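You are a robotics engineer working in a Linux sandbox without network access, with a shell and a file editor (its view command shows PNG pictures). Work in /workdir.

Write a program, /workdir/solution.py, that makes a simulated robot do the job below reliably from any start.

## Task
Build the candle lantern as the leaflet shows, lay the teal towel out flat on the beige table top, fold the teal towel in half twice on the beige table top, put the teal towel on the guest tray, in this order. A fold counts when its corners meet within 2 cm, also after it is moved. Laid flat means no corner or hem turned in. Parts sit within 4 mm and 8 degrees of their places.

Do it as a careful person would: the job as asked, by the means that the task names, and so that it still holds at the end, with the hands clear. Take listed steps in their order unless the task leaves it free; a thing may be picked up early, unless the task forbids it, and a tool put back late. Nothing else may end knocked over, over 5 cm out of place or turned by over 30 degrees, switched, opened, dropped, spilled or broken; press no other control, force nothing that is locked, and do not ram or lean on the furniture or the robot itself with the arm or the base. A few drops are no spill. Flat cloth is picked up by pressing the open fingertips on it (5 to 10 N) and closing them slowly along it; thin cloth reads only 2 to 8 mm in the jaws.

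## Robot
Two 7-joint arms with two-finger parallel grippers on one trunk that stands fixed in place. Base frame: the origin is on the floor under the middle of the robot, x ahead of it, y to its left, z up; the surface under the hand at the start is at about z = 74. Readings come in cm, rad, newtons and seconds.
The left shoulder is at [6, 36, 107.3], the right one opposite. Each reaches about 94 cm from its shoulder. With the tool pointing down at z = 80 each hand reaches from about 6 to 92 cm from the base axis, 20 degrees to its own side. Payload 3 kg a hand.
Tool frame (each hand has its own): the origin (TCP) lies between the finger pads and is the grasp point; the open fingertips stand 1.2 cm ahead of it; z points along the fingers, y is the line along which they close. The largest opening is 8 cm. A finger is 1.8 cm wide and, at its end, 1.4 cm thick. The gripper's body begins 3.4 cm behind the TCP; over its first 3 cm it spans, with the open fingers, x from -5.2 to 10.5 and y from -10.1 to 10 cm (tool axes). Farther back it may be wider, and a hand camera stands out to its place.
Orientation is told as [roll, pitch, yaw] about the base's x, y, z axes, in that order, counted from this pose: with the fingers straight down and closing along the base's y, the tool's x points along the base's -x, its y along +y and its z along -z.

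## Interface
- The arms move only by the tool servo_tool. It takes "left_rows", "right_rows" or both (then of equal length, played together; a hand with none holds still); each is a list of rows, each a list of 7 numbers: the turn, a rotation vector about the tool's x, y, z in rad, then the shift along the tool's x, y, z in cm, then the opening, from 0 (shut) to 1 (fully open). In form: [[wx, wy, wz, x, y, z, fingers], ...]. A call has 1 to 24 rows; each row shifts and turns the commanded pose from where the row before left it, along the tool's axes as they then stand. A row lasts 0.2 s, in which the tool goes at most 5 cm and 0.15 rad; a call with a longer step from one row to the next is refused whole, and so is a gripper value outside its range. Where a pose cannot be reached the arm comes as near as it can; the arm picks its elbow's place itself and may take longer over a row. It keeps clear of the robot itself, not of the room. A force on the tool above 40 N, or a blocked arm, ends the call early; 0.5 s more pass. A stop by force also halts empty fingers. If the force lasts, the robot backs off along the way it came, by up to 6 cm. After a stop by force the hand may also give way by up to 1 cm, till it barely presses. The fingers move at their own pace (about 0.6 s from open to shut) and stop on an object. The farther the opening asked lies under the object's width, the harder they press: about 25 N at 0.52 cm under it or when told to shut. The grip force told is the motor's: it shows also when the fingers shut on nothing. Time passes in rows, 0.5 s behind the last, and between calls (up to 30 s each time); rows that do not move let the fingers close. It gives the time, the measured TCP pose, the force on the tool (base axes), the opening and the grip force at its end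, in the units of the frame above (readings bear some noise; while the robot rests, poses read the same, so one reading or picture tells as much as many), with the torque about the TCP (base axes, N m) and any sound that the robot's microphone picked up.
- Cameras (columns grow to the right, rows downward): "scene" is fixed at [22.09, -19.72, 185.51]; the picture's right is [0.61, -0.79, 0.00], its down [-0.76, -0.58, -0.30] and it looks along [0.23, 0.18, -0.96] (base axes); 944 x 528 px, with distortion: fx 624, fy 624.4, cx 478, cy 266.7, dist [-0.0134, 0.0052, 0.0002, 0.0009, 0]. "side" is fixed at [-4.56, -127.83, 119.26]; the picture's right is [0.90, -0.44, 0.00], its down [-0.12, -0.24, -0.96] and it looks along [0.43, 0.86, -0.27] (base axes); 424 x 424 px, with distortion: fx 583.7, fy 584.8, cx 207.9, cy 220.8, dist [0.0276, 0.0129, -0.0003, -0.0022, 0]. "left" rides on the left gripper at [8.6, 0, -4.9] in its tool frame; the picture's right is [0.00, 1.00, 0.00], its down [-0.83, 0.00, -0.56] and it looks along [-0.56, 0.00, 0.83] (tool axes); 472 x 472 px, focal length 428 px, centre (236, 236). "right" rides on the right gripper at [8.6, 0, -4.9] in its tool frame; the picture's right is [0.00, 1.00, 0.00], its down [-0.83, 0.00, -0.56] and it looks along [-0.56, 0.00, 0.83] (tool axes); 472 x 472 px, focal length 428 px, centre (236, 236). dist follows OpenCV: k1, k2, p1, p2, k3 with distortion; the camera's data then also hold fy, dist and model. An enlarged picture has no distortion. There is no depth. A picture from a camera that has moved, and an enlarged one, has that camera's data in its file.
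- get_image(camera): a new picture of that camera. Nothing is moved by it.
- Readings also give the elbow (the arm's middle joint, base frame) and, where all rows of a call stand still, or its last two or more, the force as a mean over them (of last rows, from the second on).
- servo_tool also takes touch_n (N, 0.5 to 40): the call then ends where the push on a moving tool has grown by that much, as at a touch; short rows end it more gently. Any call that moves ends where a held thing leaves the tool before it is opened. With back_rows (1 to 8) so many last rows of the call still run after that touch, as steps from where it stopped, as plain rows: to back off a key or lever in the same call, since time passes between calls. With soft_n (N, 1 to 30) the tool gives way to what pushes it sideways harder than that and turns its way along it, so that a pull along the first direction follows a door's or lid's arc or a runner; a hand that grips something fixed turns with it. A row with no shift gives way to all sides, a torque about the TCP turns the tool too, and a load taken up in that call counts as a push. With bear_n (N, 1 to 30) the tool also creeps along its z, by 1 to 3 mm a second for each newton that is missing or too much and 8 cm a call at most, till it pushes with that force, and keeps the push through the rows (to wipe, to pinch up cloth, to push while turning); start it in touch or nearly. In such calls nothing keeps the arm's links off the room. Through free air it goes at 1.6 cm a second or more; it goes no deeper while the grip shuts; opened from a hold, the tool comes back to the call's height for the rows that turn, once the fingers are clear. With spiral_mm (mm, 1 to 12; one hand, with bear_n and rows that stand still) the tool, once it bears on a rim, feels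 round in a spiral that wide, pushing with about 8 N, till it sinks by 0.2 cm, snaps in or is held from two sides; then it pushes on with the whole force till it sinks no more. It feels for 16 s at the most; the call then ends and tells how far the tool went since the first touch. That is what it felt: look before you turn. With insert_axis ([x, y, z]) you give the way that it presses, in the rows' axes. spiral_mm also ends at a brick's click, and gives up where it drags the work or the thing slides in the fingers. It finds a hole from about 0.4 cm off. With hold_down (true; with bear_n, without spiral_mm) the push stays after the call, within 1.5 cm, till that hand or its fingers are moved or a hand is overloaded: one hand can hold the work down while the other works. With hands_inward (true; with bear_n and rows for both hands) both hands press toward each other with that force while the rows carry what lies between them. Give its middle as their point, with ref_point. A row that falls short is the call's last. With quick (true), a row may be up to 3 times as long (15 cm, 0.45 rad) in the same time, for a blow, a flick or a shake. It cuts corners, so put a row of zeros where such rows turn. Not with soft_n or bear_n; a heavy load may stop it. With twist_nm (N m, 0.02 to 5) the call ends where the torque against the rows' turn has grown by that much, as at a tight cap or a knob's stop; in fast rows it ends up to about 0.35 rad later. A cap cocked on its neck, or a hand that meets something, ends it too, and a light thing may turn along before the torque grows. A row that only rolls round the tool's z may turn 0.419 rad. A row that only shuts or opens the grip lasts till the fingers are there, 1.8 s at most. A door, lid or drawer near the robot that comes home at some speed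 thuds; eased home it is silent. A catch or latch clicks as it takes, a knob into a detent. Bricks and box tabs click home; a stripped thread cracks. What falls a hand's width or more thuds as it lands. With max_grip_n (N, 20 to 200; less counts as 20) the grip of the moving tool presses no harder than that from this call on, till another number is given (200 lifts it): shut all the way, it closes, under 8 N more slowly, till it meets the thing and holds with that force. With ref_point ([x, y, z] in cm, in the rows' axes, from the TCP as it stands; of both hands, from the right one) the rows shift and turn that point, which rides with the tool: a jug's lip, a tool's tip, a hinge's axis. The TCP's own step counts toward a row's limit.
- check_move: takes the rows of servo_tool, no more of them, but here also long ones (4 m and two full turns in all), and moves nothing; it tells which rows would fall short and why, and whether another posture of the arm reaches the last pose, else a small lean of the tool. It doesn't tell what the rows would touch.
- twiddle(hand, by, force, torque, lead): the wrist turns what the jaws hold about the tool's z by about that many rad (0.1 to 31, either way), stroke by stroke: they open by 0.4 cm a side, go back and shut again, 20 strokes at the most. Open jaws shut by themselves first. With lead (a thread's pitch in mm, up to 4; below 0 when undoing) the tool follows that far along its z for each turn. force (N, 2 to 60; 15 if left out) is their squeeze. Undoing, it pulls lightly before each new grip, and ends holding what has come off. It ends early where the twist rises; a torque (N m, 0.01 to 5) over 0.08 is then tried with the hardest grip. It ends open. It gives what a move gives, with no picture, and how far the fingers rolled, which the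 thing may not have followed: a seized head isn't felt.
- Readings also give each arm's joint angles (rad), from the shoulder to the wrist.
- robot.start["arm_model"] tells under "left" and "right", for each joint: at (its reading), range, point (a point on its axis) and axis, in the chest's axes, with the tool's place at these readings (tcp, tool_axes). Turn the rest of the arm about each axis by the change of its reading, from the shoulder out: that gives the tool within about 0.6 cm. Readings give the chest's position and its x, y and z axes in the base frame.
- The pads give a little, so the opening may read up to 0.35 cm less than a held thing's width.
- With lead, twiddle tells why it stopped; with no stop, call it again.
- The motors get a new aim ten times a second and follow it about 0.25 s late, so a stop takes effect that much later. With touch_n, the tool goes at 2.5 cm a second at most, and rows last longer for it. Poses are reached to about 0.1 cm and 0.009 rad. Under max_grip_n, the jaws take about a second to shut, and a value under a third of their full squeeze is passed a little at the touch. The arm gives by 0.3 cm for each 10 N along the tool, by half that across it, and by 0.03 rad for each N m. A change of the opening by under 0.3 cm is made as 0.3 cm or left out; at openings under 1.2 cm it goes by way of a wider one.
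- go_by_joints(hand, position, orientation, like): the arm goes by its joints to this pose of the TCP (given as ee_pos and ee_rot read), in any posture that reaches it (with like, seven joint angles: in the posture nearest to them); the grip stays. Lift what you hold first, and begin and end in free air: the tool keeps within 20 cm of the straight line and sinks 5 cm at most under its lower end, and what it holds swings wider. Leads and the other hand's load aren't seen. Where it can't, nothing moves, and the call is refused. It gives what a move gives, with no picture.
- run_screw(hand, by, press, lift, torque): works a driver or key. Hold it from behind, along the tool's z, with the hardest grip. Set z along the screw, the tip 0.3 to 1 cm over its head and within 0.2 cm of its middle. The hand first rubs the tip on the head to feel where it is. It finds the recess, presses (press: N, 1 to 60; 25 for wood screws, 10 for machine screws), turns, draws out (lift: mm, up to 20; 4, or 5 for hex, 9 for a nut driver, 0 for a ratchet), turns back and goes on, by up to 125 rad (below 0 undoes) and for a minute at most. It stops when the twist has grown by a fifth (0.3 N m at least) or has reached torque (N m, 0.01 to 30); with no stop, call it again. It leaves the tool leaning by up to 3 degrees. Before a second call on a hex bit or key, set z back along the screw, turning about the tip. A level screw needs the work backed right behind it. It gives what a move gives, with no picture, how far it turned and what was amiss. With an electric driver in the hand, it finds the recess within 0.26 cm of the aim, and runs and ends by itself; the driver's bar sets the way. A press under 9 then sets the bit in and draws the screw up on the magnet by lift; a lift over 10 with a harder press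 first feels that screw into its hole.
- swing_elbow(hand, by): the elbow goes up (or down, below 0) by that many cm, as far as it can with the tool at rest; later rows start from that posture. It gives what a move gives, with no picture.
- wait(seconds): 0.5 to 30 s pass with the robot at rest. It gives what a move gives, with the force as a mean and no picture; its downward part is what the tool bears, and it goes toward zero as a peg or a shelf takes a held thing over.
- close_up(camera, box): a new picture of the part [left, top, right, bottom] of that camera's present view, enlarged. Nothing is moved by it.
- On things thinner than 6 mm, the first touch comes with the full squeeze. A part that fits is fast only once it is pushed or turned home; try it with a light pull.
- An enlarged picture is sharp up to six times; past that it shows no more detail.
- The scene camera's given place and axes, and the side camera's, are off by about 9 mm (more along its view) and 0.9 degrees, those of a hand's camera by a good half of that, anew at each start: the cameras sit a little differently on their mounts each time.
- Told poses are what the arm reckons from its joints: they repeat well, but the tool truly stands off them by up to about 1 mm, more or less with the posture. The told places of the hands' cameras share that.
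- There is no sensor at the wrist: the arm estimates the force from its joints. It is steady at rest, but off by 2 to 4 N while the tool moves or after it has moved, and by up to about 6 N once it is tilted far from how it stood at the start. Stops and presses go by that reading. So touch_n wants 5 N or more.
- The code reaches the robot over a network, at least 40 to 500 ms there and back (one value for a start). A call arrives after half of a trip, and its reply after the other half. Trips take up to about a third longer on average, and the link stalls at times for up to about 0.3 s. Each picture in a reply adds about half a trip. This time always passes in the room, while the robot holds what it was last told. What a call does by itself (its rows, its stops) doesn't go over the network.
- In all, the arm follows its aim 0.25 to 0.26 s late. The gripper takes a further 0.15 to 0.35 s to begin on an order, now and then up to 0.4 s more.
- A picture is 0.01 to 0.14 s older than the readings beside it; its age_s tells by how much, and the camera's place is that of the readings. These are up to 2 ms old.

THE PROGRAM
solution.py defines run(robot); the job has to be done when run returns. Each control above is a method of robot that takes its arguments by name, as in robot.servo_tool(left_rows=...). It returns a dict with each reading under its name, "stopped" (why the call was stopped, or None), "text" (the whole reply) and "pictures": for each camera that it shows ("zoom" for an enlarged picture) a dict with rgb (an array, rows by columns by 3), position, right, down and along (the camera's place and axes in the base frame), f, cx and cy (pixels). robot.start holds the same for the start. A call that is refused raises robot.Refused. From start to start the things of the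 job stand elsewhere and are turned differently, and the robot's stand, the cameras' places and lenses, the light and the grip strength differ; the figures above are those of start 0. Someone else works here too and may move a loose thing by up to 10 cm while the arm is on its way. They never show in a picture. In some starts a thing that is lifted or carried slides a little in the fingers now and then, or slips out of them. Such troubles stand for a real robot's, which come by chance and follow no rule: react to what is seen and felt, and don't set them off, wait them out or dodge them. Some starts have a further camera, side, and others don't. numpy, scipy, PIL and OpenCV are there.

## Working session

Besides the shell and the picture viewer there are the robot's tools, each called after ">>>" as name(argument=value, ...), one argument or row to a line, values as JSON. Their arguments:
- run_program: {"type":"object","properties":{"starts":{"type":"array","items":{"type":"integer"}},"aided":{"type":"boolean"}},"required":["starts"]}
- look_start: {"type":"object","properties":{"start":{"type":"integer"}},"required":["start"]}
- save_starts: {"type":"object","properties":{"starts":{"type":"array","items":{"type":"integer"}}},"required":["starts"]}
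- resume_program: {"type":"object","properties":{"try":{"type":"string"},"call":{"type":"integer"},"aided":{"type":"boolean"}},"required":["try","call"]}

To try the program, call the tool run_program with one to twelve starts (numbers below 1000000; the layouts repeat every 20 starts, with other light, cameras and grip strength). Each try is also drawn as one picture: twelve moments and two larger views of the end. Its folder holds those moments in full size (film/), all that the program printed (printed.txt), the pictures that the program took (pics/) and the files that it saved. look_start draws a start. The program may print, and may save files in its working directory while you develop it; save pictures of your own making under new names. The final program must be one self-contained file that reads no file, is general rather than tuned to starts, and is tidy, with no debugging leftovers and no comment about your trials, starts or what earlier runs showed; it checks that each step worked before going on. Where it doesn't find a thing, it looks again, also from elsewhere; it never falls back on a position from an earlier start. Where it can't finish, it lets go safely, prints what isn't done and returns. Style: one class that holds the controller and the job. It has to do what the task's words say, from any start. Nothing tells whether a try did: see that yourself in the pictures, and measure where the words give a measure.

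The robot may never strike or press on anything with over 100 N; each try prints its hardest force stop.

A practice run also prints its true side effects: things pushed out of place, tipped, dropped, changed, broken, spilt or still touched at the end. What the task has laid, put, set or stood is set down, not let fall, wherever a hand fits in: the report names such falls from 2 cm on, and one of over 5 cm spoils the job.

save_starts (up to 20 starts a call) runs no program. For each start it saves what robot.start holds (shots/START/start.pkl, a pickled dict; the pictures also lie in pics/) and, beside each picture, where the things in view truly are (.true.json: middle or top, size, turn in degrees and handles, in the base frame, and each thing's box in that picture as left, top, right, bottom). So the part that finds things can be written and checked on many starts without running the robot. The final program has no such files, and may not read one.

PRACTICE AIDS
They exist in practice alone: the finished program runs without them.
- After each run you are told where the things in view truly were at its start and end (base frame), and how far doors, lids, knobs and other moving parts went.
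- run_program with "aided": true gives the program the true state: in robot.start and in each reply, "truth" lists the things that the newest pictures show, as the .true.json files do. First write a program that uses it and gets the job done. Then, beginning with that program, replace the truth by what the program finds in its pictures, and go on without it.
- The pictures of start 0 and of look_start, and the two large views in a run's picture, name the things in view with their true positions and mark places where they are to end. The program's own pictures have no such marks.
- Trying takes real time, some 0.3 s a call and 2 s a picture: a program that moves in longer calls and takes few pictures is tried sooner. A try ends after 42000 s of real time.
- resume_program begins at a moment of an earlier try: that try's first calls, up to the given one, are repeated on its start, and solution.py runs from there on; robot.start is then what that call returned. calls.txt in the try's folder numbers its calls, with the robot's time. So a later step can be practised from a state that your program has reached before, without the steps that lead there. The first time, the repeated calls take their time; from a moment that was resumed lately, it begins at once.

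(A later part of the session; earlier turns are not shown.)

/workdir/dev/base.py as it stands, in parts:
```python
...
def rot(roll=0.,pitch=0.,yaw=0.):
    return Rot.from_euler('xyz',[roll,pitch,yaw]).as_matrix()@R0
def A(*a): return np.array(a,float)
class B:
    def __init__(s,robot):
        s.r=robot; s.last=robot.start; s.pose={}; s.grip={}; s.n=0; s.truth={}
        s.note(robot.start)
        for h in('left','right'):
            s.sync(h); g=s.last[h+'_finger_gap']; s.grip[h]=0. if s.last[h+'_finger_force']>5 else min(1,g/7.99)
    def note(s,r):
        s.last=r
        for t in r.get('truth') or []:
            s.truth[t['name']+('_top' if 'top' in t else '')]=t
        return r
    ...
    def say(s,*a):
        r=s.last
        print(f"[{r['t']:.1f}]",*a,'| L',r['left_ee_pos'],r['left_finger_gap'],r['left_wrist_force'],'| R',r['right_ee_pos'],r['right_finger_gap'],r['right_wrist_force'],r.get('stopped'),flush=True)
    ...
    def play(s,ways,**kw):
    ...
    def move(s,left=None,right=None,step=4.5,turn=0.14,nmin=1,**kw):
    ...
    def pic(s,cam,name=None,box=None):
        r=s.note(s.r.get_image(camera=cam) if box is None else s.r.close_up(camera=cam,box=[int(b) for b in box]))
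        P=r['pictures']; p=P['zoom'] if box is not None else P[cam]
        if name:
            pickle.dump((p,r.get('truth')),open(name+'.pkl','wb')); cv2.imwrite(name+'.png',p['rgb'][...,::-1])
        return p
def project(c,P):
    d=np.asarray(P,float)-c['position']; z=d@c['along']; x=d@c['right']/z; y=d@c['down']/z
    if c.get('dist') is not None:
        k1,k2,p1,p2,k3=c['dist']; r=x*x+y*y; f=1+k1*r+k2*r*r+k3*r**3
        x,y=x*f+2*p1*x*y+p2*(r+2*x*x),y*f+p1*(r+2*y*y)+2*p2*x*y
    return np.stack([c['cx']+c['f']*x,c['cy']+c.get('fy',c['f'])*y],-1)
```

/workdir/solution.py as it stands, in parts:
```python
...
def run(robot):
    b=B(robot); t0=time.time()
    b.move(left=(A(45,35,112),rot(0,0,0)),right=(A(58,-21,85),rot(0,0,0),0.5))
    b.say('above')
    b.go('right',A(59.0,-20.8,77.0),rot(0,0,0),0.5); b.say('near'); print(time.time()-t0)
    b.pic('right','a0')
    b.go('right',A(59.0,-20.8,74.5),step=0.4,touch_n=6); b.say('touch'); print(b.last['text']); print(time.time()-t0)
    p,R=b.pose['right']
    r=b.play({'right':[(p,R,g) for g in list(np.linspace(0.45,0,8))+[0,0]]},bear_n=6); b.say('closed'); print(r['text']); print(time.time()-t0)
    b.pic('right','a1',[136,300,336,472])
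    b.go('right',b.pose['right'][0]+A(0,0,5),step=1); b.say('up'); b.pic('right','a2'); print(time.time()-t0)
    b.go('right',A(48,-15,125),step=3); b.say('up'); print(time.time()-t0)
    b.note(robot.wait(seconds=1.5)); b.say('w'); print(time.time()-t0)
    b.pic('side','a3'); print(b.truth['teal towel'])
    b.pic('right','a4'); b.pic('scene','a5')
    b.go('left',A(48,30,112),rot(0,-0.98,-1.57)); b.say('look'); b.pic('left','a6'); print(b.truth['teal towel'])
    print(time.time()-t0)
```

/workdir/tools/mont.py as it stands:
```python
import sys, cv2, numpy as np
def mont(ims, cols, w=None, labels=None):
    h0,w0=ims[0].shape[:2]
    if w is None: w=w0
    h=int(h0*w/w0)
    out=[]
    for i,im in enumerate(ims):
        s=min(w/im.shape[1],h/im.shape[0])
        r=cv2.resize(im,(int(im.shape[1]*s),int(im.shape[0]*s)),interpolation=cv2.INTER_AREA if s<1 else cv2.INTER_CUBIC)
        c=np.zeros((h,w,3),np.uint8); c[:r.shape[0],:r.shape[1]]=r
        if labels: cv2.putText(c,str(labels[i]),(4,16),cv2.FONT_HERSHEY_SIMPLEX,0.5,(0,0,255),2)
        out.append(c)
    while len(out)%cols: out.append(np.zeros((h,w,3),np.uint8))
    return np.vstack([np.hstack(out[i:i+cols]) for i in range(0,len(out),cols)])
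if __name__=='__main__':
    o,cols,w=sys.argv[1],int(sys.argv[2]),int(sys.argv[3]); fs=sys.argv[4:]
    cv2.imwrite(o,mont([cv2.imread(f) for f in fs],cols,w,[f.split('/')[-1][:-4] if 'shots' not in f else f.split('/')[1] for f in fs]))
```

View /workdir/v/a.png

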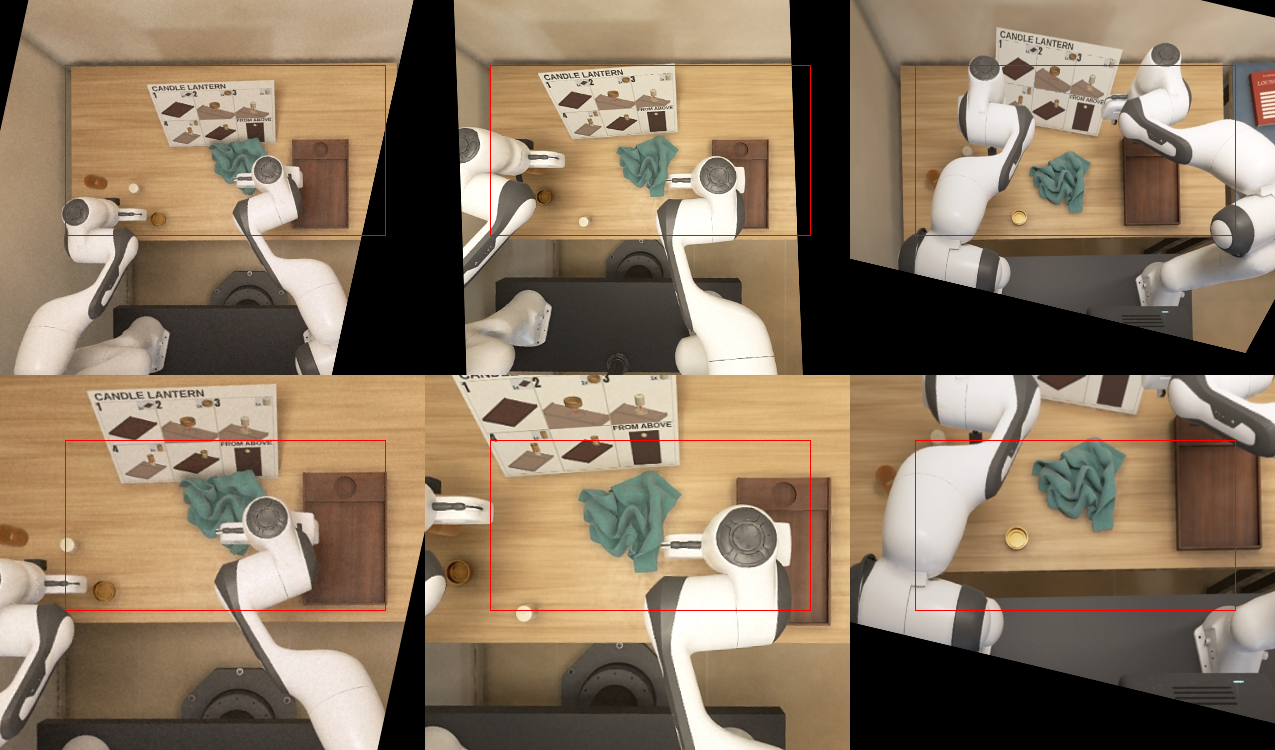

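```bash
cd /workdir; cat > dev/cloth.py <<'E'
from scipy import ndimage
TZ=74.0
def unit(v): v=np.asarray(v,float); return v/(np.linalg.norm(v)+1e-12)
def other(h): return 'left' if h=='right' else 'right'
def sgn(h): return 1 if h=='left' else -1
def teal(rgb):
    f=cv2.GaussianBlur(rgb.astype(np.float32),(0,0),0.8)
    r,g,b=f[...,0],f[...,1],f[...,2]
    return ((g-r)/(g+r+20)>0.0)&((b-r)/(b+r+20)>-0.06)&((g+b-2*r)/(g+b+2*r+30)>0.02)
RES=0.2
class Top:
    def __init__(s,c,x0,x1,y0,y1,z=TZ+0.4):
        s.o=A(x0,y0); X,Y=np.meshgrid(np.arange(x0,x1,RES),np.arange(y0,y1,RES),indexing='ij')
        uv=project(c,np.stack([X,Y,np.full_like(X,z)],-1)).astype(np.float32)
        s.rgb=cv2.remap(c['rgb'],uv[...,0],uv[...,1],cv2.INTER_LINEAR)
        m=cv2.remap(teal(c['rgb']).astype(np.float32),uv[...,0],uv[...,1],cv2.INTER_LINEAR)>0.5
        m=ndimage.binary_opening(m,iterations=1); m=ndimage.binary_fill_holes(ndimage.binary_closing(m,iterations=2))
        l,n=ndimage.label(m)
        s.mask=l==1+np.argmax(np.bincount(l.ravel())[1:]) if n else m
        s.pts=np.argwhere(s.mask)*RES+s.o; s.area=len(s.pts)*RES*RES
    def px(s,p): q=(np.asarray(p)[:2]-s.o)/RES; return int(round(q[1])),int(round(q[0]))
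    def tip(s,d,near=None,r=6):
        P=s.pts
        if near is not None: P=P[np.linalg.norm(P-near,axis=1)<r]
        for k in range(2):
            v=P@d; t=P[v>v.max()-0.15].mean(0)
            P=s.pts[np.linalg.norm(s.pts-t,axis=1)<4.5]; d=unit(t-P.mean(0))
            P=P[np.linalg.norm(P-t,axis=1)<2.5]
        return t,-d
    def corners(s,r=3.0):
        k=int(r/RES); yy,xx=np.mgrid[-k:k+1,-k:k+1]; K=(xx*xx+yy*yy<=k*k).astype(np.float32)
        f=cv2.filter2D(s.mask.astype(np.float32),-1,K/K.sum(),borderType=cv2.BORDER_CONSTANT)
        c=max(cv2.findContours(s.mask.astype(np.uint8),cv2.RETR_EXTERNAL,cv2.CHAIN_APPROX_NONE)[0],key=len)[:,0,::-1]
        v=f[c[:,0],c[:,1]]; out=[]
        for i in np.argsort(v):
            if v[i]>0.42: break
            p=c[i]*RES+s.o
            if all(np.linalg.norm(p-q[0])>3 for q in out):
                out.append((p,unit(s.pts[np.linalg.norm(s.pts-p,axis=1)<4].mean(0)-p),v[i]*360))
        return out
    def save(s,name,marks=(),tr=None):
        im=s.rgb[...,::-1].copy()
        cv2.drawContours(im,cv2.findContours(s.mask.astype(np.uint8),cv2.RETR_EXTERNAL,cv2.CHAIN_APPROX_NONE)[0],-1,(255,0,255),1)
        for m in marks: cv2.circle(im,s.px(m),6,(0,0,255),2)
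        im=im[::-1,::-1].copy()
        if tr:
            for i,m in enumerate(tr['own_corners']):
                u,v=s.px(m); u,v=im.shape[1]-1-u,im.shape[0]-1-v
                cv2.circle(im,(u,v),3,(0,255,255),-1); cv2.putText(im,str(i),(u+4,v),0,0.5,(0,255,255),1)
        cv2.imwrite(name+'.png',im)
class C(B):
    def __init__(s,robot):
        super().__init__(robot); s.t0=time.time(); s.k=0
        s.cx,s.cy=s.truth['beige table top_top']['top'][:2]
        s.xw=s.cx-17
    def tw(s,*a):
        t=s.truth.get('teal towel',{}); s.say(*a,'real',int(time.time()-s.t0)); print('      ',t.get('own_corners'),t.get('lies_open'),t.get('top_z'))
    def path(s,paths,v=4.0,w=0.14,**kw):
        hs=list(paths); cur={h:(*s.pose[h],s.grip[h]) for h in hs}; K=[cur]
        for i in range(len(paths[hs[0]])):
            nx={}
            for h in hs:
                t=list(paths[h][i])+[None]*3
                nx[h]=tuple(cur[h][j] if t[j] is None else t[j] for j in range(3))
            K.append(nx); cur=nx
        L=[max(max(np.linalg.norm(b[h][0]-a[h][0])/v,Rot.from_matrix(a[h][1].T@b[h][1]).magnitude()/w,1e-3) for h in hs) for a,b in zip(K,K[1:])]
        S=np.r_[0,np.cumsum(L)]; n=math.ceil(S[-1]+1.0)
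        wt=np.ones(n); wt[0]=wt[-1]=0.5; u=np.cumsum(wt)/wt.sum()*S[-1]
        W={h:[] for h in hs}
        for x in u:
            i=min(np.searchsorted(S,x-1e-9)-1,len(L)-1); i=max(i,0); f=(x-S[i])/L[i]
            for h in hs:
                p,R,_=K[i][h]; q,Q,g=K[i+1][h]
                W[h].append((p+(q-p)*f,R@Rot.from_rotvec(Rot.from_matrix(R.T@Q).as_rotvec()*f).as_matrix(),g))
        r=s.play(W,**kw)
        for h in hs:
            e=np.linalg.norm(K[-1][h][0]-r[h+'_ee_pos'])
            if e>1 and not r['stopped']: print('SHORT',h,e,K[-1][h][0],r['text'].split('\n')[-1])
        return r
    def top(s,h,name=None):
        c=s.pic(h); s.k+=1
        pickle.dump((c,s.last.get('truth')),open(f'p{s.k:02d}.pkl','wb'))
        return Top(c,s.cx-38,s.cx+16,s.cy-35,s.cy+60)
    def show(s,T,name,marks=()):
        T.save(f'v{s.k:02d}_{name}',marks,s.truth.get('teal towel')); s.tw(name,'area',round(T.area))
    def eye(s,xy,H,pitch=0.3,yaw=0):
        R=rot(0,pitch,yaw); ax=R@A(-0.561,0,0.828)
        cam=A(*xy,TZ)-ax*H/(-ax[2]); return cam-R@A(8.6,0,-4.9),R
    def park(s,h): return (A(s.xw-8,sgn(h)*32,108),rot(),0.5)
    def yaw_for(s,d,h):
        y=math.atan2(d[1],d[0])-math.pi/2
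        return (y+math.pi/2)%math.pi-math.pi/2
    def pinch(s,G,gap=4.0):
        s.path({h:[(A(*xy,TZ+5),rot(0,0,y),gap/8),(A(*xy,TZ+2.2),)] for h,(xy,y) in G.items()})
        r=s.play({h:[(*s.pose[h],g) for g in [gap/8]*2+list(np.linspace(gap/8,0,7)[1:])+[0]] for h in G},bear_n=6)
        s.say('pinched')
    def take(s,h,t,d,mode,name):
        across=A(-d[1],d[0]); y=s.yaw_for(d if mode else across,h)
        s.path({h:[(A(*(t+2*d),TZ+14),rot(0,0,y),0.5)]})
        T=s.top(h); t,d=T.tip(-d,t,5); s.show(T,name,[t]); across=A(-d[1],d[0])
        y2=s.yaw_for(d if mode else across,h); y2+=round((y-y2)/math.pi)*math.pi
        s.pinch({h:(t+(2.2 if mode else 2.6)*d,y2)})
        s.pic(h,f'g{s.k:02d}')
        return math.atan2(d[1],d[0])-y2
E
cat > dev/e3.py <<'E'
def run(robot):
    b=C(robot); mode=int(round(b.cy))in(1,)
    print('mode',mode,b.cx,b.cy)
    xw=b.xw
    b.path({'left':[b.park('left')],'right':[(*b.eye((xw+3,b.cy-2),45),1)]})
    T=b.top('right'); cs=T.corners(); print(cs); cs=[c for c in cs if c[0][0]<b.cx-6 and c[0][1]>b.cy-14]
    t,d,_=cs[0]; b.show(T,'heap',[t])
    h='right'
    b.take(h,t,d,mode,'first')
    for it in range(2):
        o=other(h); sg=sgn(h); Rh=rot(0,-0.9,0)
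        p=b.pose[h][0]
        P={h:[(p+A(0,0,6),),(A(xw,-sg*6,TZ+60),Rh)]}
        if it:
            q=b.pose[o][0]
            P[o]=[(q,),(A(xw,-sg*18,TZ+16),rot())]
            b.path(P,v=4.5); b.path({o:[(b.pose[o][0]+A(0,-sg*3,2),None,0.6),b.park(o)]},v=4.8)
        else: b.path(P,v=4.5); b.note(robot.wait(seconds=0.5))
        b.pic('side' if 'side' in robot.start['pictures'] else 'scene',f'h{it}'); b.tw('hang')
        b.path({h:[(A(xw,sg*8,TZ+44),rot(0,-0.6,0)),(A(xw,sg*30,TZ+28),rot())],o:[(None,),(*b.eye((xw,-sg*10),36),0.5)]})
        T=b.top(o); t,d=T.tip(A(0,-sg)); b.show(T,'tail',[t]); print('hand',b.pose[h][0],'tip',t)
        b.take(o,t,d,mode,'tailtip')
        h=o
    ym=max(0,b.cy+8)
    b.path({k:[(b.pose[k][0]+A(0,0,5),),(A(xw+6,ym+sgn(k)*23,TZ+36),rot(0,0,0))] for k in('left','right')})
    b.tw('diag')
    r=b.move(left=(b.pose['left'][0]+A(0,6,0),),right=(b.pose['right'][0]-A(0,6,0),),step=0.5,touch_n=5); b.tw('taut')
    b.pic('side' if 'side' in robot.start['pictures'] else 'scene','h2')
    Y={k:b.pose[k][0][1]-sgn(k)*0.7 for k in('left','right')}
    b.path({k:[(A(xw+12,Y[k],TZ+29),),(A(xw-2,Y[k],TZ+12),),(A(xw-13,Y[k],TZ+3),)] for k in Y},v=3.5)
    b.path({k:[(b.pose[k][0]+A(0,0,0.01),None,0.5)] for k in Y})
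    b.path({k:[(b.pose[k][0]+A(0,0,8),),b.park(k) if k=='left' else (*b.eye((xw,ym),52),1)] for k in Y},v=4.8)
    T=b.top('right'); cs=T.corners(); print(cs); b.show(T,'laid',[c[0] for c in cs])
E
cat dev/base.py dev/cloth.py dev/e3.py > solution.py
```

```text
(no output)
```

>>> run_program(
  starts=[4,1,17],
  aided=true,
)

```text
start 4: the program crashed; ended at 2 s after 2 calls; force stops 0; side effects: none; picture: runs/004_start4/film.png
truly, at the start (base frame, cm): brass candle cup middle [37.8, 37.5, 75.1], turned -103.0 degrees; votive candle middle [43.5, 45.8, 76.7], turned -49.0 degrees; amber glass chimney middle [55.9, 36.1, 78.2], turned 3.0 degrees; teal towel middle [41.7, 2.3, 76.0], its own corners [[37.0, 6.9, 74.3], [49.7, 12.5, 74.7], [45.2, -13.3, 74.3], [30.0, 3.9, 74.8]], 29% lying open; beige table top top [58.4, 1.0, 74.0], turned -90.0 degrees; guest tray top [41.9, -33.5, 74.6], turned -90.0 degrees; guest tray middle [45.4, -33.5, 75.1], turned -90.0 degrees; leaflet middle [76.2, 13.8, 87.3], turned -96.0 degrees
truly, at the end (base frame, cm): brass candle cup middle [37.8, 37.5, 75.1], turned -103.0 degrees; votive candle middle [43.5, 45.8, 76.7], turned -49.0 degrees; amber glass chimney middle [55.9, 36.1, 78.2], turned 3.0 degrees; teal towel middle [41.7, 2.3, 76.0], its own corners [[37.0, 6.9, 74.3], [49.7, 12.5, 74.7], [45.2, -13.3, 74.3], [30.0, 3.9, 74.8]], 29% lying open; beige table top top [58.4, 1.0, 74.0], turned -90.0 degrees; guest tray top [41.9, -33.5, 74.6], turned -90.0 degrees
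mode True 58.4 1.0
[(array([ 45.2, -14. ]), array([0.05099406, 0.99869896]), np.float32(98.504944)), (array([30.4,  2.8]), array([ 0.61148887, -0.79125303]), np.float32(109.16785)), (array([29.2, -2.6]), array([0.89697529, 0.44208068]), np.float32(117.79972)), (array([50.2, 11.2]), array([-0.40432498, -0.91461539]), np.float32(126.939354)), (array([52.4,  9. ]), array([-0.92132339, -0.38879714]), np.float32(130.49365)), (array([38.8, 10.6]), array([ 0.49572232, -0.86848108]), np.float32(138.11002)), (array([33.6,  5.2]), array([ 0.84188633, -0.5396549 ]), np.float32(139.12553)), (array([46.8, 11.4]), array([ 0.02193829, -0.99975933]), np.float32(150.2962))]
Traceback (most recent call last):
  File "solution.py", line 177, in run
    t,d,_=cs[0]; b.show(T,'heap',[t])
                 ~~~~~~^^^^^^^^^^^^^^
  File "solution.py", line 151, in show
    T.save(f'v{s.k:02d}_{name}',marks,s.truth.get('teal towel')); s.tw(name,'area',round(T.area))
                                                                  ~~~~^^^^^^^^^^^^^^^^^^^^^^^^^^^
  File "solution.py", line 123, in tw
    t=s.truth.get('teal towel',{}); s.say(*a,'real',int(time.time()-s.t0)); print('      ',t.get('own_corners'),t.get('lies_open'),t.get('top_z'))
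                                    ~~~~~^^^^^^^^^^^^^^^^^^^^^^^^^^^^^^^^^
  File "solution.py", line 23, in say
    print(f"[{r['t']:.1f}]",*a,'| L',r['left_ee_pos'],r['left_finger_gap'],r['left_wrist_force'],'| R',r['right_ee_pos'],r['right_finger_gap'],r['right_wrist_force'],r.get('stopped'),flush=True)
              ~^^^^^
KeyError: 't'

start 1: the program crashed; ended at 3 s after 2 calls; force stops 0; side effects: none; picture: runs/004_start1/film.png
truly, at the start (base frame, cm): brass candle cup middle [36.4, 31.9, 75.1], turned 126.0 degrees; votive candle middle [48.8, 30.5, 76.7], turned -69.0 degrees; amber glass chimney middle [63.9, 37.5, 78.2], turned 77.0 degrees; teal towel middle [49.1, -7.9, 76.0], its own corners [[45.3, -1.7, 74.3], [59.5, 0.4, 74.8], [49.1, -21.9, 74.3], [38.0, -3.1, 75.2]], 29% lying open; beige table top top [63.4, -9.0, 74.0], turned -90.0 degrees; guest tray top [46.9, -43.5, 74.6], turned -90.0 degrees; leaflet middle [81.0, 9.7, 87.3], turned -75.0 degrees; guest tray middle [50.4, -43.5, 75.1], turned -90.0 degrees
truly, at the end (base frame, cm): brass candle cup middle [36.4, 31.9, 75.1], turned 126.0 degrees; votive candle middle [48.8, 30.5, 76.7], turned -69.0 degrees; amber glass chimney middle [63.9, 37.5, 78.2], turned 77.0 degrees; teal towel middle [49.1, -7.9, 76.0], its own corners [[45.3, -1.7, 74.3], [59.5, 0.4, 74.8], [49.1, -21.9, 74.3], [38.0, -3.1, 75.2]], 29% lying open; beige table top top [63.4, -9.0, 74.0], turned -90.0 degrees; guest tray top [46.9, -43.5, 74.6], turned -90.0 degrees
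mode False 63.4 -9.0
[(array([37.8, -3.2]), array([ 0.32277503, -0.94647571]), np.float32(101.043724)), (array([60.4, -1.6]), array([-0.98901059, -0.14784469]), np.float32(102.05924)), (array([ 48.8, -21.2]), array([0.18055181, 0.98356547]), np.float32(102.56699)), (array([ 57.6, -16.2]), array([-0.84582398,  0.53346209]), np.float32(116.78421)), (array([35.4, -8. ]), array([0.98129977, 0.19248572]), np.float32(123.892815)), (array([41.8, -1.8]), array([ 0.67388179, -0.73883918]), np.float32(136.58675)), (array([58.4, -7.8]), array([-0.99869823, -0.05100825]), np.float32(137.60226)), (array([48. ,  2.2]), array([ 0.26306503, -0.9647781 ]), np.float32(142.67984)), (array([56.2,  1.2]), array([-0.23218006, -0.97267282]), np.float32(145.72638))]
Traceback (most recent call last):
  File "solution.py", line 177, in run
    t,d,_=cs[0]; b.show(T,'heap',[t])
                 ~~~~~~^^^^^^^^^^^^^^
  File "solution.py", line 151, in show
    T.save(f'v{s.k:02d}_{name}',marks,s.truth.get('teal towel')); s.tw(name,'area',round(T.area))
                                                                  ~~~~^^^^^^^^^^^^^^^^^^^^^^^^^^^
  File "solution.py", line 123, in tw
    t=s.truth.get('teal towel',{}); s.say(*a,'real',int(time.time()-s.t0)); print('      ',t.get('own_corners'),t.get('lies_open'),t.get('top_z'))
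                                    ~~~~~^^^^^^^^^^^^^^^^^^^^^^^^^^^^^^^^^
  File "solution.py", line 23, in say
    print(f"[{r['t']:.1f}]",*a,'| L',r['left_ee_pos'],r['left_finger_gap'],r['left_wrist_force'],'| R',r['right_ee_pos'],r['right_finger_gap'],r['right_wrist_force'],r.get('stopped'),flush=True)
              ~^^^^^
KeyError: 't'

start 17: the program crashed; ended at 2 s after 2 calls; force stops 0; side effects: none; picture: runs/004_start17/film.png
truly, at the start (base frame, cm): brass candle cup middle [71.8, 50.3, 75.1], turned -157.0 degrees; votive candle middle [49.8, 44.0, 76.7], turned 103.0 degrees; amber glass chimney middle [73.6, 34.1, 78.2], turned 46.0 degrees; teal towel middle [58.8, 0.0, 75.9], its own corners [[55.2, 6.3, 74.3], [69.2, 8.4, 75.6], [58.8, -14.1, 74.3], [43.2, -1.9, 74.3]], 31% lying open; beige table top top [68.4, 1.0, 74.0], turned -90.0 degrees; guest tray top [51.9, -33.5, 74.6], turned -90.0 degrees; guest tray middle [55.4, -33.5, 75.1], turned -90.0 degrees; leaflet middle [86.6, 5.5, 87.3], turned -75.0 degrees
truly, at the end (base frame, cm): brass candle cup middle [71.8, 50.3, 75.1], turned -157.0 degrees; votive candle middle [49.8, 44.0, 76.7], turned 103.0 degrees; amber glass chimney middle [73.6, 34.1, 78.2], turned 46.0 degrees; teal towel middle [58.8, 0.0, 75.9], its own corners [[55.2, 6.3, 74.3], [69.2, 8.4, 75.6], [58.8, -14.1, 74.3], [43.2, -1.9, 74.3]], 31% lying open; beige table top top [68.4, 1.0, 74.0], turned -90.0 degrees; guest tray top [51.9, -33.5, 74.6], turned -90.0 degrees
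mode True 68.4 1.0
[(array([ 58.8, -14.2]), array([0.29057978, 0.95685077]), np.float32(100.02821)), (array([43.4, -2. ]), array([ 0.98965366, -0.14347691]), np.float32(114.24542)), (array([51.4,  5.8]), array([ 0.75195358, -0.65921606]), np.float32(130.49365)), (array([70.2,  8. ]), array([-0.55729658, -0.83031351]), np.float32(132.52469)), (array([ 67. , -10.2]), array([-0.77024633,  0.63774649]), np.float32(137.0945)), (array([58.6, 10. ]), array([ 0.25374423, -0.96727135]), np.float32(141.15656)), (array([ 50.2, -10. ]), array([0.36666391, 0.93035347]), np.float32(143.18759)), (array([71.8,  5.4]), array([-0.98504595, -0.17229185]), np.float32(146.7419))]
Traceback (most recent call last):
  File "solution.py", line 177, in run
    t,d,_=cs[0]; b.show(T,'heap',[t])
                 ~~~~~~^^^^^^^^^^^^^^
  File "solution.py", line 151, in show
    T.save(f'v{s.k:02d}_{name}',marks,s.truth.get('teal towel')); s.tw(name,'area',round(T.area))
                                                                  ~~~~^^^^^^^^^^^^^^^^^^^^^^^^^^^
  File "solution.py", line 123, in tw
    t=s.truth.get('teal towel',{}); s.say(*a,'real',int(time.time()-s.t0)); print('      ',t.get('own_corners'),t.get('lies_open'),t.get('top_z'))
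                                    ~~~~~^^^^^^^^^^^^^^^^^^^^^^^^^^^^^^^^^
  File "solution.py", line 23, in say
    print(f"[{r['t']:.1f}]",*a,'| L',r['left_ee_pos'],r['left_finger_gap'],r['left_wrist_force'],'| R',r['right_ee_pos'],r['right_finger_gap'],r['right_wrist_force'],r.get('stopped'),flush=True)
              ~^^^^^
KeyError: 't'
```

```bash
cd /workdir; python3 - <<'E'
s=open('dev/base.py').read()
s=s.replace("        s.last=r\n","        s.last={**s.last,**r}\n")
open('dev/base.py','w').write(s)
E
cat dev/base.py dev/cloth.py dev/e3.py > solution.py
```

```text
(no output)
```

>>> run_program(
  starts=[4,1,17],
  aided=true,
)

```text
start 4: the program ran to its end; ended at 58 s after 34 calls; force stops 0; side effects: none; picture: runs/005_start4/film.png
truly, at the start (base frame, cm): brass candle cup middle [37.8, 37.5, 75.1], turned -103.0 degrees; votive candle middle [43.5, 45.8, 76.7], turned -49.0 degrees; amber glass chimney middle [55.9, 36.1, 78.2], turned 3.0 degrees; teal towel middle [41.7, 2.3, 76.0], its own corners [[37.0, 6.9, 74.3], [49.7, 12.5, 74.7], [45.2, -13.3, 74.3], [30.0, 3.9, 74.8]], 29% lying open; beige table top top [58.4, 1.0, 74.0], turned -90.0 degrees; guest tray top [41.9, -33.5, 74.6], turned -90.0 degrees; guest tray middle [45.4, -33.5, 75.1], turned -90.0 degrees; leaflet middle [76.2, 13.8, 87.3], turned -96.0 degrees
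truly, at the end (base frame, cm): brass candle cup middle [37.8, 37.5, 75.1], turned -103.0 degrees; votive candle middle [43.5, 45.8, 76.7], turned -49.0 degrees; amber glass chimney middle [55.9, 36.1, 78.2], turned 3.0 degrees; teal towel middle [39.0, 34.7, 76.0], its own corners [[38.2, 42.7, 75.6], [33.8, 43.1, 76.6], [48.0, 34.7, 74.3], [40.3, 23.3, 74.3]], 30% lying open; beige table top top [58.4, 1.0, 74.0], turned -90.0 degrees; guest tray top [42.0, -33.8, 74.6], turned -89.0 degrees; guest tray middle [45.5, -33.7, 75.1], turned -89.0 degrees
       11.33333333]
[21.4] tailtip area 145 real 96 | L [48.43, 9.46, 88.02] 4.0 [-0.5, 0.9, -1.0] | R [41.38, -29.88, 101.89] 0.0 [1.1, 0.8, 1.2] None
       [[37.2, 7.4, 74.3], [49.7, 12.5, 74.6], [45.0, -13.7, 74.3], [29.9, 5.4, 74.3]] 0.31 79.5
[25.1] pinched | L [48.26, 9.22, 76.3] 1.34 [0.4, 0.3, 2.2] | R [41.4, -29.87, 101.88] 0.0 [2.3, 1.5, -0.5] stopped in row 6 (left hand): the held thing left the tool; the commanded pose is now the measured one
[30.7] hang real 160 | L [41.41, -6.11, 133.92] 0.46 [0.6, 0.7, -3.6] | R [33.45, -31.96, 107.9] 4.0 [1.1, 0.3, 0.2] None
       [[38.4, -1.5, 114.6], [48.8, -2.7, 128.7], [45.0, -1.1, 93.9], [39.1, -11.9, 89.4]] 0.12 133.9
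[34.1] tail area 76 real 179 | L [41.39, 29.93, 102.01] 0.46 [-0.2, 0.8, -2.3] | R [37.12, -9.93, 102.71] 4.0 [1.4, -1.3, 1.9] None
       [[35.4, 33.5, 84.7], [44.7, 32.4, 93.1], [42.6, 17.3, 74.3], [38.6, 3.7, 74.3]] 0.27 102.3
hand [ 41.4  30.  102. ] tip [39.          3.06666667]
[36.1] tailtip area 129 real 190 | L [41.45, 29.95, 102.0] 0.46 [-0.2, 1.3, -2.5] | R [39.77, 4.99, 87.91] 4.0 [1.0, -1.6, 0.8] None
       [[35.4, 33.5, 84.7], [44.8, 32.5, 93.1], [42.6, 17.3, 74.3], [38.6, 3.7, 74.3]] 0.26 102.3
[41.1] pinched | L [41.44, 29.93, 102.0] 0.46 [0.1, 0.3, -1.6] | R [39.33, 5.36, 75.64] 0.0 [2.2, -1.0, 7.1] None
[44.2] diag real 231 | L [47.45, 31.9, 109.97] 0.46 [0.3, 0.4, -0.9] | R [47.38, -14.09, 109.76] 0.0 [0.3, -1.7, 0.9] None
       [[43.8, 39.5, 93.9], [51.1, 34.3, 101.2], [47.5, 28.8, 74.3], [37.0, 18.4, 74.3]] 0.18 110.3
[47.1] taut real 244 | L [47.46, 37.9, 109.99] 0.46 [-0.5, -0.2, -1.3] | R [47.36, -20.08, 109.82] 0.0 [0.2, -1.1, 1.9] None
       [[44.0, 45.1, 93.7], [51.0, 40.4, 101.2], [48.3, 34.6, 74.3], [39.5, 23.0, 74.3]] 0.18 110.3
SHORT left 30.021926986787506 [ 33.4  32.  108. ] chest axes: [[1.0, 0.0, -0.0002], [0.0, 1.0, 0.0], [0.0002, 0.0, 1.0]]
SHORT right 48.82889815741088 [ 32.33896541   9.         118.77737743] chest axes: [[1.0, 0.0, -0.0002], [0.0, 1.0, 0.0], [0.0002, 0.0, 1.0]]
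[(array([ 32.8, -15.4]), array([0.95430516, 0.29883384]), np.float32(31.988716)), (array([ 38.6, -12.2]), array([-0.63728305, -0.77062982]), np.float32(48.744713)), (array([ 37. , -14.8]), array([-0.60308828,  0.79767445]), np.float32(77.68688))]
[57.9] laid area 7 real 321 | L [28.46, 37.27, 78.86] 3.98 [-0.7, 0.3, -2.8] | R [28.37, -19.35, 79.22] 4.0 [1.6, -0.9, -0.9] None
       [[38.2, 42.7, 75.6], [33.8, 43.2, 76.6], [48.0, 34.7, 74.3], [40.3, 23.3, 74.3]] 0.3 79.3

start 1: the program crashed; ended at 26 s after 14 calls; force stops 0; side effects: gt towel is still touched; picture: runs/005_start1/film.png
truly, at the start (base frame, cm): brass candle cup middle [36.4, 31.9, 75.1], turned 126.0 degrees; votive candle middle [48.8, 30.5, 76.7], turned -69.0 degrees; amber glass chimney middle [63.9, 37.5, 78.2], turned 77.0 degrees; teal towel middle [49.1, -7.9, 76.0], its own corners [[45.3, -1.7, 74.3], [59.5, 0.4, 74.8], [49.1, -21.9, 74.3], [38.0, -3.1, 75.2]], 29% lying open; beige table top top [63.4, -9.0, 74.0], turned -90.0 degrees; guest tray top [46.9, -43.5, 74.6], turned -90.0 degrees; leaflet middle [81.0, 9.7, 87.3], turned -75.0 degrees; guest tray middle [50.4, -43.5, 75.1], turned -90.0 degrees
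truly, at the end (base frame, cm): brass candle cup middle [36.4, 31.9, 75.1], turned 126.0 degrees; votive candle middle [48.8, 30.5, 76.7], turned -69.0 degrees; amber glass chimney middle [63.9, 37.5, 78.2], turned 77.0 degrees; teal towel middle [47.3, -29.3, 86.0], its own corners [[43.2, -30.6, 88.0], [45.7, -25.9, 74.3], [55.0, -23.4, 74.3], [38.3, -28.5, 80.1]], 15% lying open; beige table top top [63.4, -9.0, 74.0], turned -90.0 degrees; guest tray top [46.9, -43.5, 74.6], turned -90.0 degrees; leaflet middle [81.0, 9.7, 87.3], turned -75.0 degrees; guest tray middle [50.4, -43.5, 75.1], turned -90.0 degrees
at32(102.56699)), (array([ 57.6, -16.2]), array([-0.84582398,  0.53346209]), np.float32(116.78421)), (array([35.4, -8. ]), array([0.98129977, 0.19248572]), np.float32(123.892815)), (array([41.8, -1.8]), array([ 0.67388179, -0.73883918]), np.float32(136.58675)), (array([58.4, -7.8]), array([-0.99869823, -0.05100825]), np.float32(137.60226)), (array([48. ,  2.2]), array([ 0.26306503, -0.9647781 ]), np.float32(142.67984)), (array([56.2,  1.2]), array([-0.23218006, -0.97267282]), np.float32(145.72638))]
[2.4] heap area 352 real 6 | L [38.39, 32.01, 107.87] 3.99 [1.6, -0.5, -2.8] | R [42.48, -11.01, 111.81] 8.01 [-0.3, 0.3, -0.9] None
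       [[45.3, -1.7, 74.3], [59.5, 0.4, 74.8], [49.1, -21.9, 74.3], [38.0, -3.1, 75.2]] 0.29 79.8
[5.5] first area 251 real 17 | L [38.38, 31.99, 107.9] 3.99 [-0.2, 0.8, -0.6] | R [38.47, -5.14, 88.04] 3.99 [-1.1, -0.6, 0.4] None
       [[45.3, -1.7, 74.3], [59.5, 0.4, 74.8], [49.1, -21.9, 74.3], [38.0, -3.1, 75.2]] 0.29 79.8
[15.0] pinched | L [38.39, 31.99, 107.9] 3.99 [0.2, 0.4, -1.0] | R [43.51, -3.97, 76.11] 0.7 [0.9, -0.5, 6.0] None
[19.8] hang real 141 | L [38.4, 31.99, 107.89] 3.99 [-0.2, -1.2, -2.0] | R [46.22, 6.19, 133.68] 0.63 [0.8, 1.3, -0.4] None
       [[46.8, 5.6, 118.0], [47.8, 6.8, 105.5], [55.6, 4.9, 99.9], [40.1, 8.3, 112.8]] 0.13 135.8
[23.2] tail area 5 real 165 | L [42.14, 10.04, 102.72] 3.99 [0.2, -1.2, -0.5] | R [46.32, -29.9, 101.88] 0.66 [-0.2, -0.4, 0.6] None
       [[43.4, -30.2, 87.9], [45.7, -25.9, 74.3], [55.0, -23.4, 74.3], [38.9, -28.1, 79.9]] 0.15 103.0
hand [ 46.4 -30.  102. ] tip [63.8        25.33333333]
Traceback (most recent call last):
  File "solution.py", line 192, in run
    b.take(o,t,d,mode,'tailtip')
    ~~~~~~^^^^^^^^^^^^^^^^^^^^^^
  File "solution.py", line 166, in take
    T=s.top(h); t,d=T.tip(-d,t,5); s.show(T,name,[t]); across=A(-d[1],d[0])
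                    ~~~~~^^^^^^^^
  File "solution.py", line 92, in tip
    v=P@d; t=P[v>v.max()-0.15].mean(0)
                 ~~~~~^^
ValueError: zero-size array to reduction operation maximum which has no identity

start 17: the program ran to its end; ended at 68 s after 34 calls; force stops 0; side effects: none; picture: runs/005_start17/film.png
truly, at the start (base frame, cm): brass candle cup middle [71.8, 50.3, 75.1], turned -157.0 degrees; votive candle middle [49.8, 44.0, 76.7], turned 103.0 degrees; amber glass chimney middle [73.6, 34.1, 78.2], turned 46.0 degrees; teal towel middle [58.8, 0.0, 75.9], its own corners [[55.2, 6.3, 74.3], [69.2, 8.4, 75.6], [58.8, -14.1, 74.3], [43.2, -1.9, 74.3]], 31% lying open; beige table top top [68.4, 1.0, 74.0], turned -90.0 degrees; guest tray top [51.9, -33.5, 74.6], turned -90.0 degrees; guest tray middle [55.4, -33.5, 75.1], turned -90.0 degrees; leaflet middle [86.6, 5.5, 87.3], turned -75.0 degrees
truly, at the end (base frame, cm): brass candle cup middle [71.8, 50.3, 75.1], turned -157.0 degrees; votive candle middle [49.8, 44.0, 76.7], turned 103.0 degrees; amber glass chimney middle [73.6, 34.1, 78.2], turned 46.0 degrees; teal towel middle [41.5, 12.1, 74.7], its own corners [[57.8, 22.4, 74.3], [34.6, 37.3, 74.3], [54.2, 0.2, 74.3], [36.1, -13.4, 74.3]], 58% lying open; beige table top top [68.4, 1.0, 74.0], turned -90.0 degrees; guest tray top [51.9, -33.5, 74.6], turned -90.0 degrees
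3.1, 1.83, 87.98] 4.0 [-2.1, -0.6, -0.2] | R [51.27, -29.9, 101.69] 0.4 [0.2, 0.6, -0.9] None
       [[55.0, -17.2, 74.3], [53.2, 1.9, 74.3], [42.4, -34.2, 76.5], [51.7, -29.1, 99.2]] 0.28 101.4
[32.6] pinched | L [52.95, 2.09, 75.93] 0.47 [-0.7, -1.2, 4.9] | R [51.27, -29.89, 101.68] 0.4 [0.4, 0.6, -1.1] None
[38.4] hang real 235 | L [51.6, -6.18, 133.79] 0.43 [-1.3, 0.6, -3.2] | R [43.25, -31.95, 107.71] 4.0 [0.2, 1.3, -1.7] None
       [[51.6, -6.9, 114.9], [52.9, -5.6, 128.9], [47.4, -1.7, 90.9], [59.3, -4.2, 85.0]] 0.13 135.2
[42.0] tail area 108 real 252 | L [51.54, 29.95, 101.98] 0.43 [-0.6, -0.4, -2.1] | R [47.14, -9.93, 102.42] 4.0 [1.4, 0.0, 0.9] None
       [[53.0, 39.0, 81.0], [48.8, 30.7, 97.7], [48.7, 14.4, 74.3], [59.6, 3.2, 75.9]] 0.43 102.1
hand [ 51.4  30.  102. ] tip [59.6         3.37777778]
[44.2] tailtip area 161 real 262 | L [51.52, 29.91, 101.96] 0.43 [-1.2, 0.5, -1.9] | R [58.31, 5.04, 87.67] 4.0 [1.0, 0.8, -0.6] None
       [[58.9, 22.4, 80.3], [48.9, 30.7, 97.7], [48.7, 14.4, 74.3], [59.6, 3.2, 75.9]] 0.41 102.1
[54.8] pinched | L [51.52, 29.9, 101.96] 0.43 [-0.6, 1.2, -1.6] | R [58.49, 4.88, 75.53] 0.68 [-0.4, 1.4, 6.0] None
[57.9] diag real 338 | L [57.6, 31.98, 109.86] 0.43 [-1.7, 0.0, -1.7] | R [57.45, -13.9, 109.66] 0.61 [0.9, 1.4, -1.3] None
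       [[65.9, 21.7, 89.5], [55.2, 32.9, 105.6], [52.1, -1.8, 86.2], [57.6, -14.1, 108.5]] 0.36 110.0
[59.9] taut real 349 | L [57.55, 34.14, 109.86] 0.43 [-1.7, -4.3, -1.6] | R [57.41, -16.31, 109.66] 0.65 [1.5, 2.7, -0.9] stopped in row 7 (left hand): the force on the tool changed by as much as was asked; the commanded pose now lies on the row's line, as far along as the tool got
       [[61.5, 20.1, 91.5], [55.2, 35.2, 105.6], [55.2, -0.5, 89.0], [57.5, -16.5, 108.4]] 0.34 110.0
[(array([53.8, -0.2]), array([-0.95983649,  0.28055998]), np.float32(107.13682)), (array([33.8, 35. ]), array([ 0.80629055, -0.5915197 ]), np.float32(109.6756)), (array([57.4, 22.2]), array([-0.98023499, -0.19783672]), np.float32(111.19887)), (array([ 35.8, -13.8]), array([-0.09333331,  0.99563492]), np.float32(114.753174)), (array([ 32.4, -11. ]), array([0.9662891 , 0.25745946]), np.float32(130.49365)), (array([39., 36.]), array([-0.24442545, -0.96966809]), np.float32(147.24965))]
[68.2] laid area 754 real 411 | L [43.35, 32.08, 108.03] 4.03 [-2.1, 0.2, -1.8] | R [42.41, 9.09, 118.66] 7.99 [1.2, 0.3, -0.1] None
       [[57.8, 22.4, 74.3], [34.6, 37.3, 74.3], [54.2, 0.2, 74.3], [36.1, -13.4, 74.3]] 0.58 76.7
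```

```bash
cd /workdir; d=runs/005_start17; ls $d; grep -v '^\[(' $d/printed.txt | cut -c1-190 | head -14; grep -v '^\[(' runs/005_start4/printed.txt | cut -c1-230 | head -8; python3 tools/mont.py v/a.png 4 475 $d/v0*.png $d/g0*.png $d/h*.png
```

```text
calls.txt
film
film.png
g02.pkl
g02.png
g04.pkl
g04.png
g06.pkl
g06.png
h0.pkl
h0.png
h1.pkl
h1.png
h2.pkl
h2.png
p01.pkl
p02.pkl
p03.pkl
p04.pkl
p05.pkl
p06.pkl
p07.pkl
pics
printed.txt
solution.py
v01_heap.png
v02_first.png
v03_tail.png
v04_tailtip.png
v05_tail.png
v06_tailtip.png
v07_laid.png
mode True 68.4 1.0
[1.8] heap area 429 real 5 | L [43.45, 32.0, 107.98] 4.0 [-0.4, -0.8, -2.1] | R [47.45, -0.96, 111.79] 7.99 [0.0, 0.5, -1.2] None
       [[55.2, 6.3, 74.3], [69.2, 8.4, 75.6], [58.8, -14.1, 74.3], [43.2, -1.9, 74.3]] 0.31 80.3
[5.0] first area 204 real 12 | L [43.45, 32.0, 107.98] 4.0 [-0.2, -0.7, -2.8] | R [45.32, -2.28, 88.03] 4.0 [0.7, 0.3, -0.3] None
       [[55.2, 6.3, 74.3], [69.2, 8.4, 75.6], [58.8, -14.1, 74.3], [43.2, -1.9, 74.3]] 0.31 80.3
[15.8] pinched | L [43.45, 32.0, 107.98] 4.0 [0.0, -1.1, -2.7] | R [45.75, -2.35, 75.56] 0.72 [0.6, -0.6, 5.9] None
[20.8] hang real 134 | L [43.46, 32.0, 107.98] 4.0 [-1.0, -1.3, -3.1] | R [51.32, 6.12, 133.66] 0.4 [0.5, -0.4, -4.6] None
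       [[51.6, 1.0, 95.1], [53.9, 9.8, 83.4], [47.3, 3.9, 107.1], [53.5, 6.8, 132.3]] 0.12 135.1
[24.4] tail area 135 real 156 | L [47.19, 9.96, 102.69] 4.0 [-1.3, 1.6, -1.4] | R [51.29, -29.87, 101.7] 0.4 [0.4, 0.4, -0.6] None
       [[55.0, -17.2, 74.3], [53.2, 1.9, 74.3], [42.3, -34.1, 76.5], [51.7, -29.1, 99.2]] 0.28 101.4
hand [ 51.4 -30.  102. ] tip [53.6         3.73333333]
[26.4] tailtip area 161 real 168 | L [53.1, 1.83, 87.98] 4.0 [-2.1, -0.6, -0.2] | R [51.27, -29.9, 101.69] 0.4 [0.2, 0.6, -0.9] None
       [[55.0, -17.2, 74.3], [53.2, 1.9, 74.3], [42.4, -34.2, 76.5], [51.7, -29.1, 99.2]] 0.28 101.4
[32.6] pinched | L [52.95, 2.09, 75.93] 0.47 [-0.7, -1.2, 4.9] | R [51.27, -29.89, 101.68] 0.4 [0.4, 0.6, -1.1] None
mode True 58.4 1.0
[2.2] heap area 379 real 4 | L [33.4, 31.99, 107.93] 4.0 [2.6, -0.4, 0.0] | R [37.47, -1.0, 111.73] 8.01 [2.3, -2.1, 0.6] None
       [[37.0, 6.9, 74.3], [49.7, 12.5, 74.7], [45.2, -13.3, 74.3], [30.0, 3.9, 74.8]] 0.29 80.7
[4.4] first area 334 real 11 | L [33.37, 32.02, 107.97] 4.0 [1.0, 0.6, -0.6] | R [31.55, 1.24, 87.95] 4.0 [1.1, -1.1, 0.9] None
       [[37.0, 6.9, 74.3], [49.7, 12.5, 74.7], [45.2, -13.3, 74.3], [30.0, 3.9, 74.8]] 0.29 80.7
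[11.4] pinched | L [33.38, 32.0, 107.97] 4.0 [2.5, 0.8, -0.6] | R [32.7, 1.61, 76.07] 0.0 [1.4, -1.4, 6.6] None
[16.2] hang real 86 | L [33.38, 32.0, 107.97] 4.0 [1.1, 0.8, -1.5] | R [41.4, 6.18, 133.84] 0.0 [0.6, 0.2, 2.0] None
       [[37.2, 7.4, 74.3], [49.7, 12.5, 74.6], [45.0, -13.7, 74.3], [29.9, 5.4, 74.3]] 0.31 79.5
```

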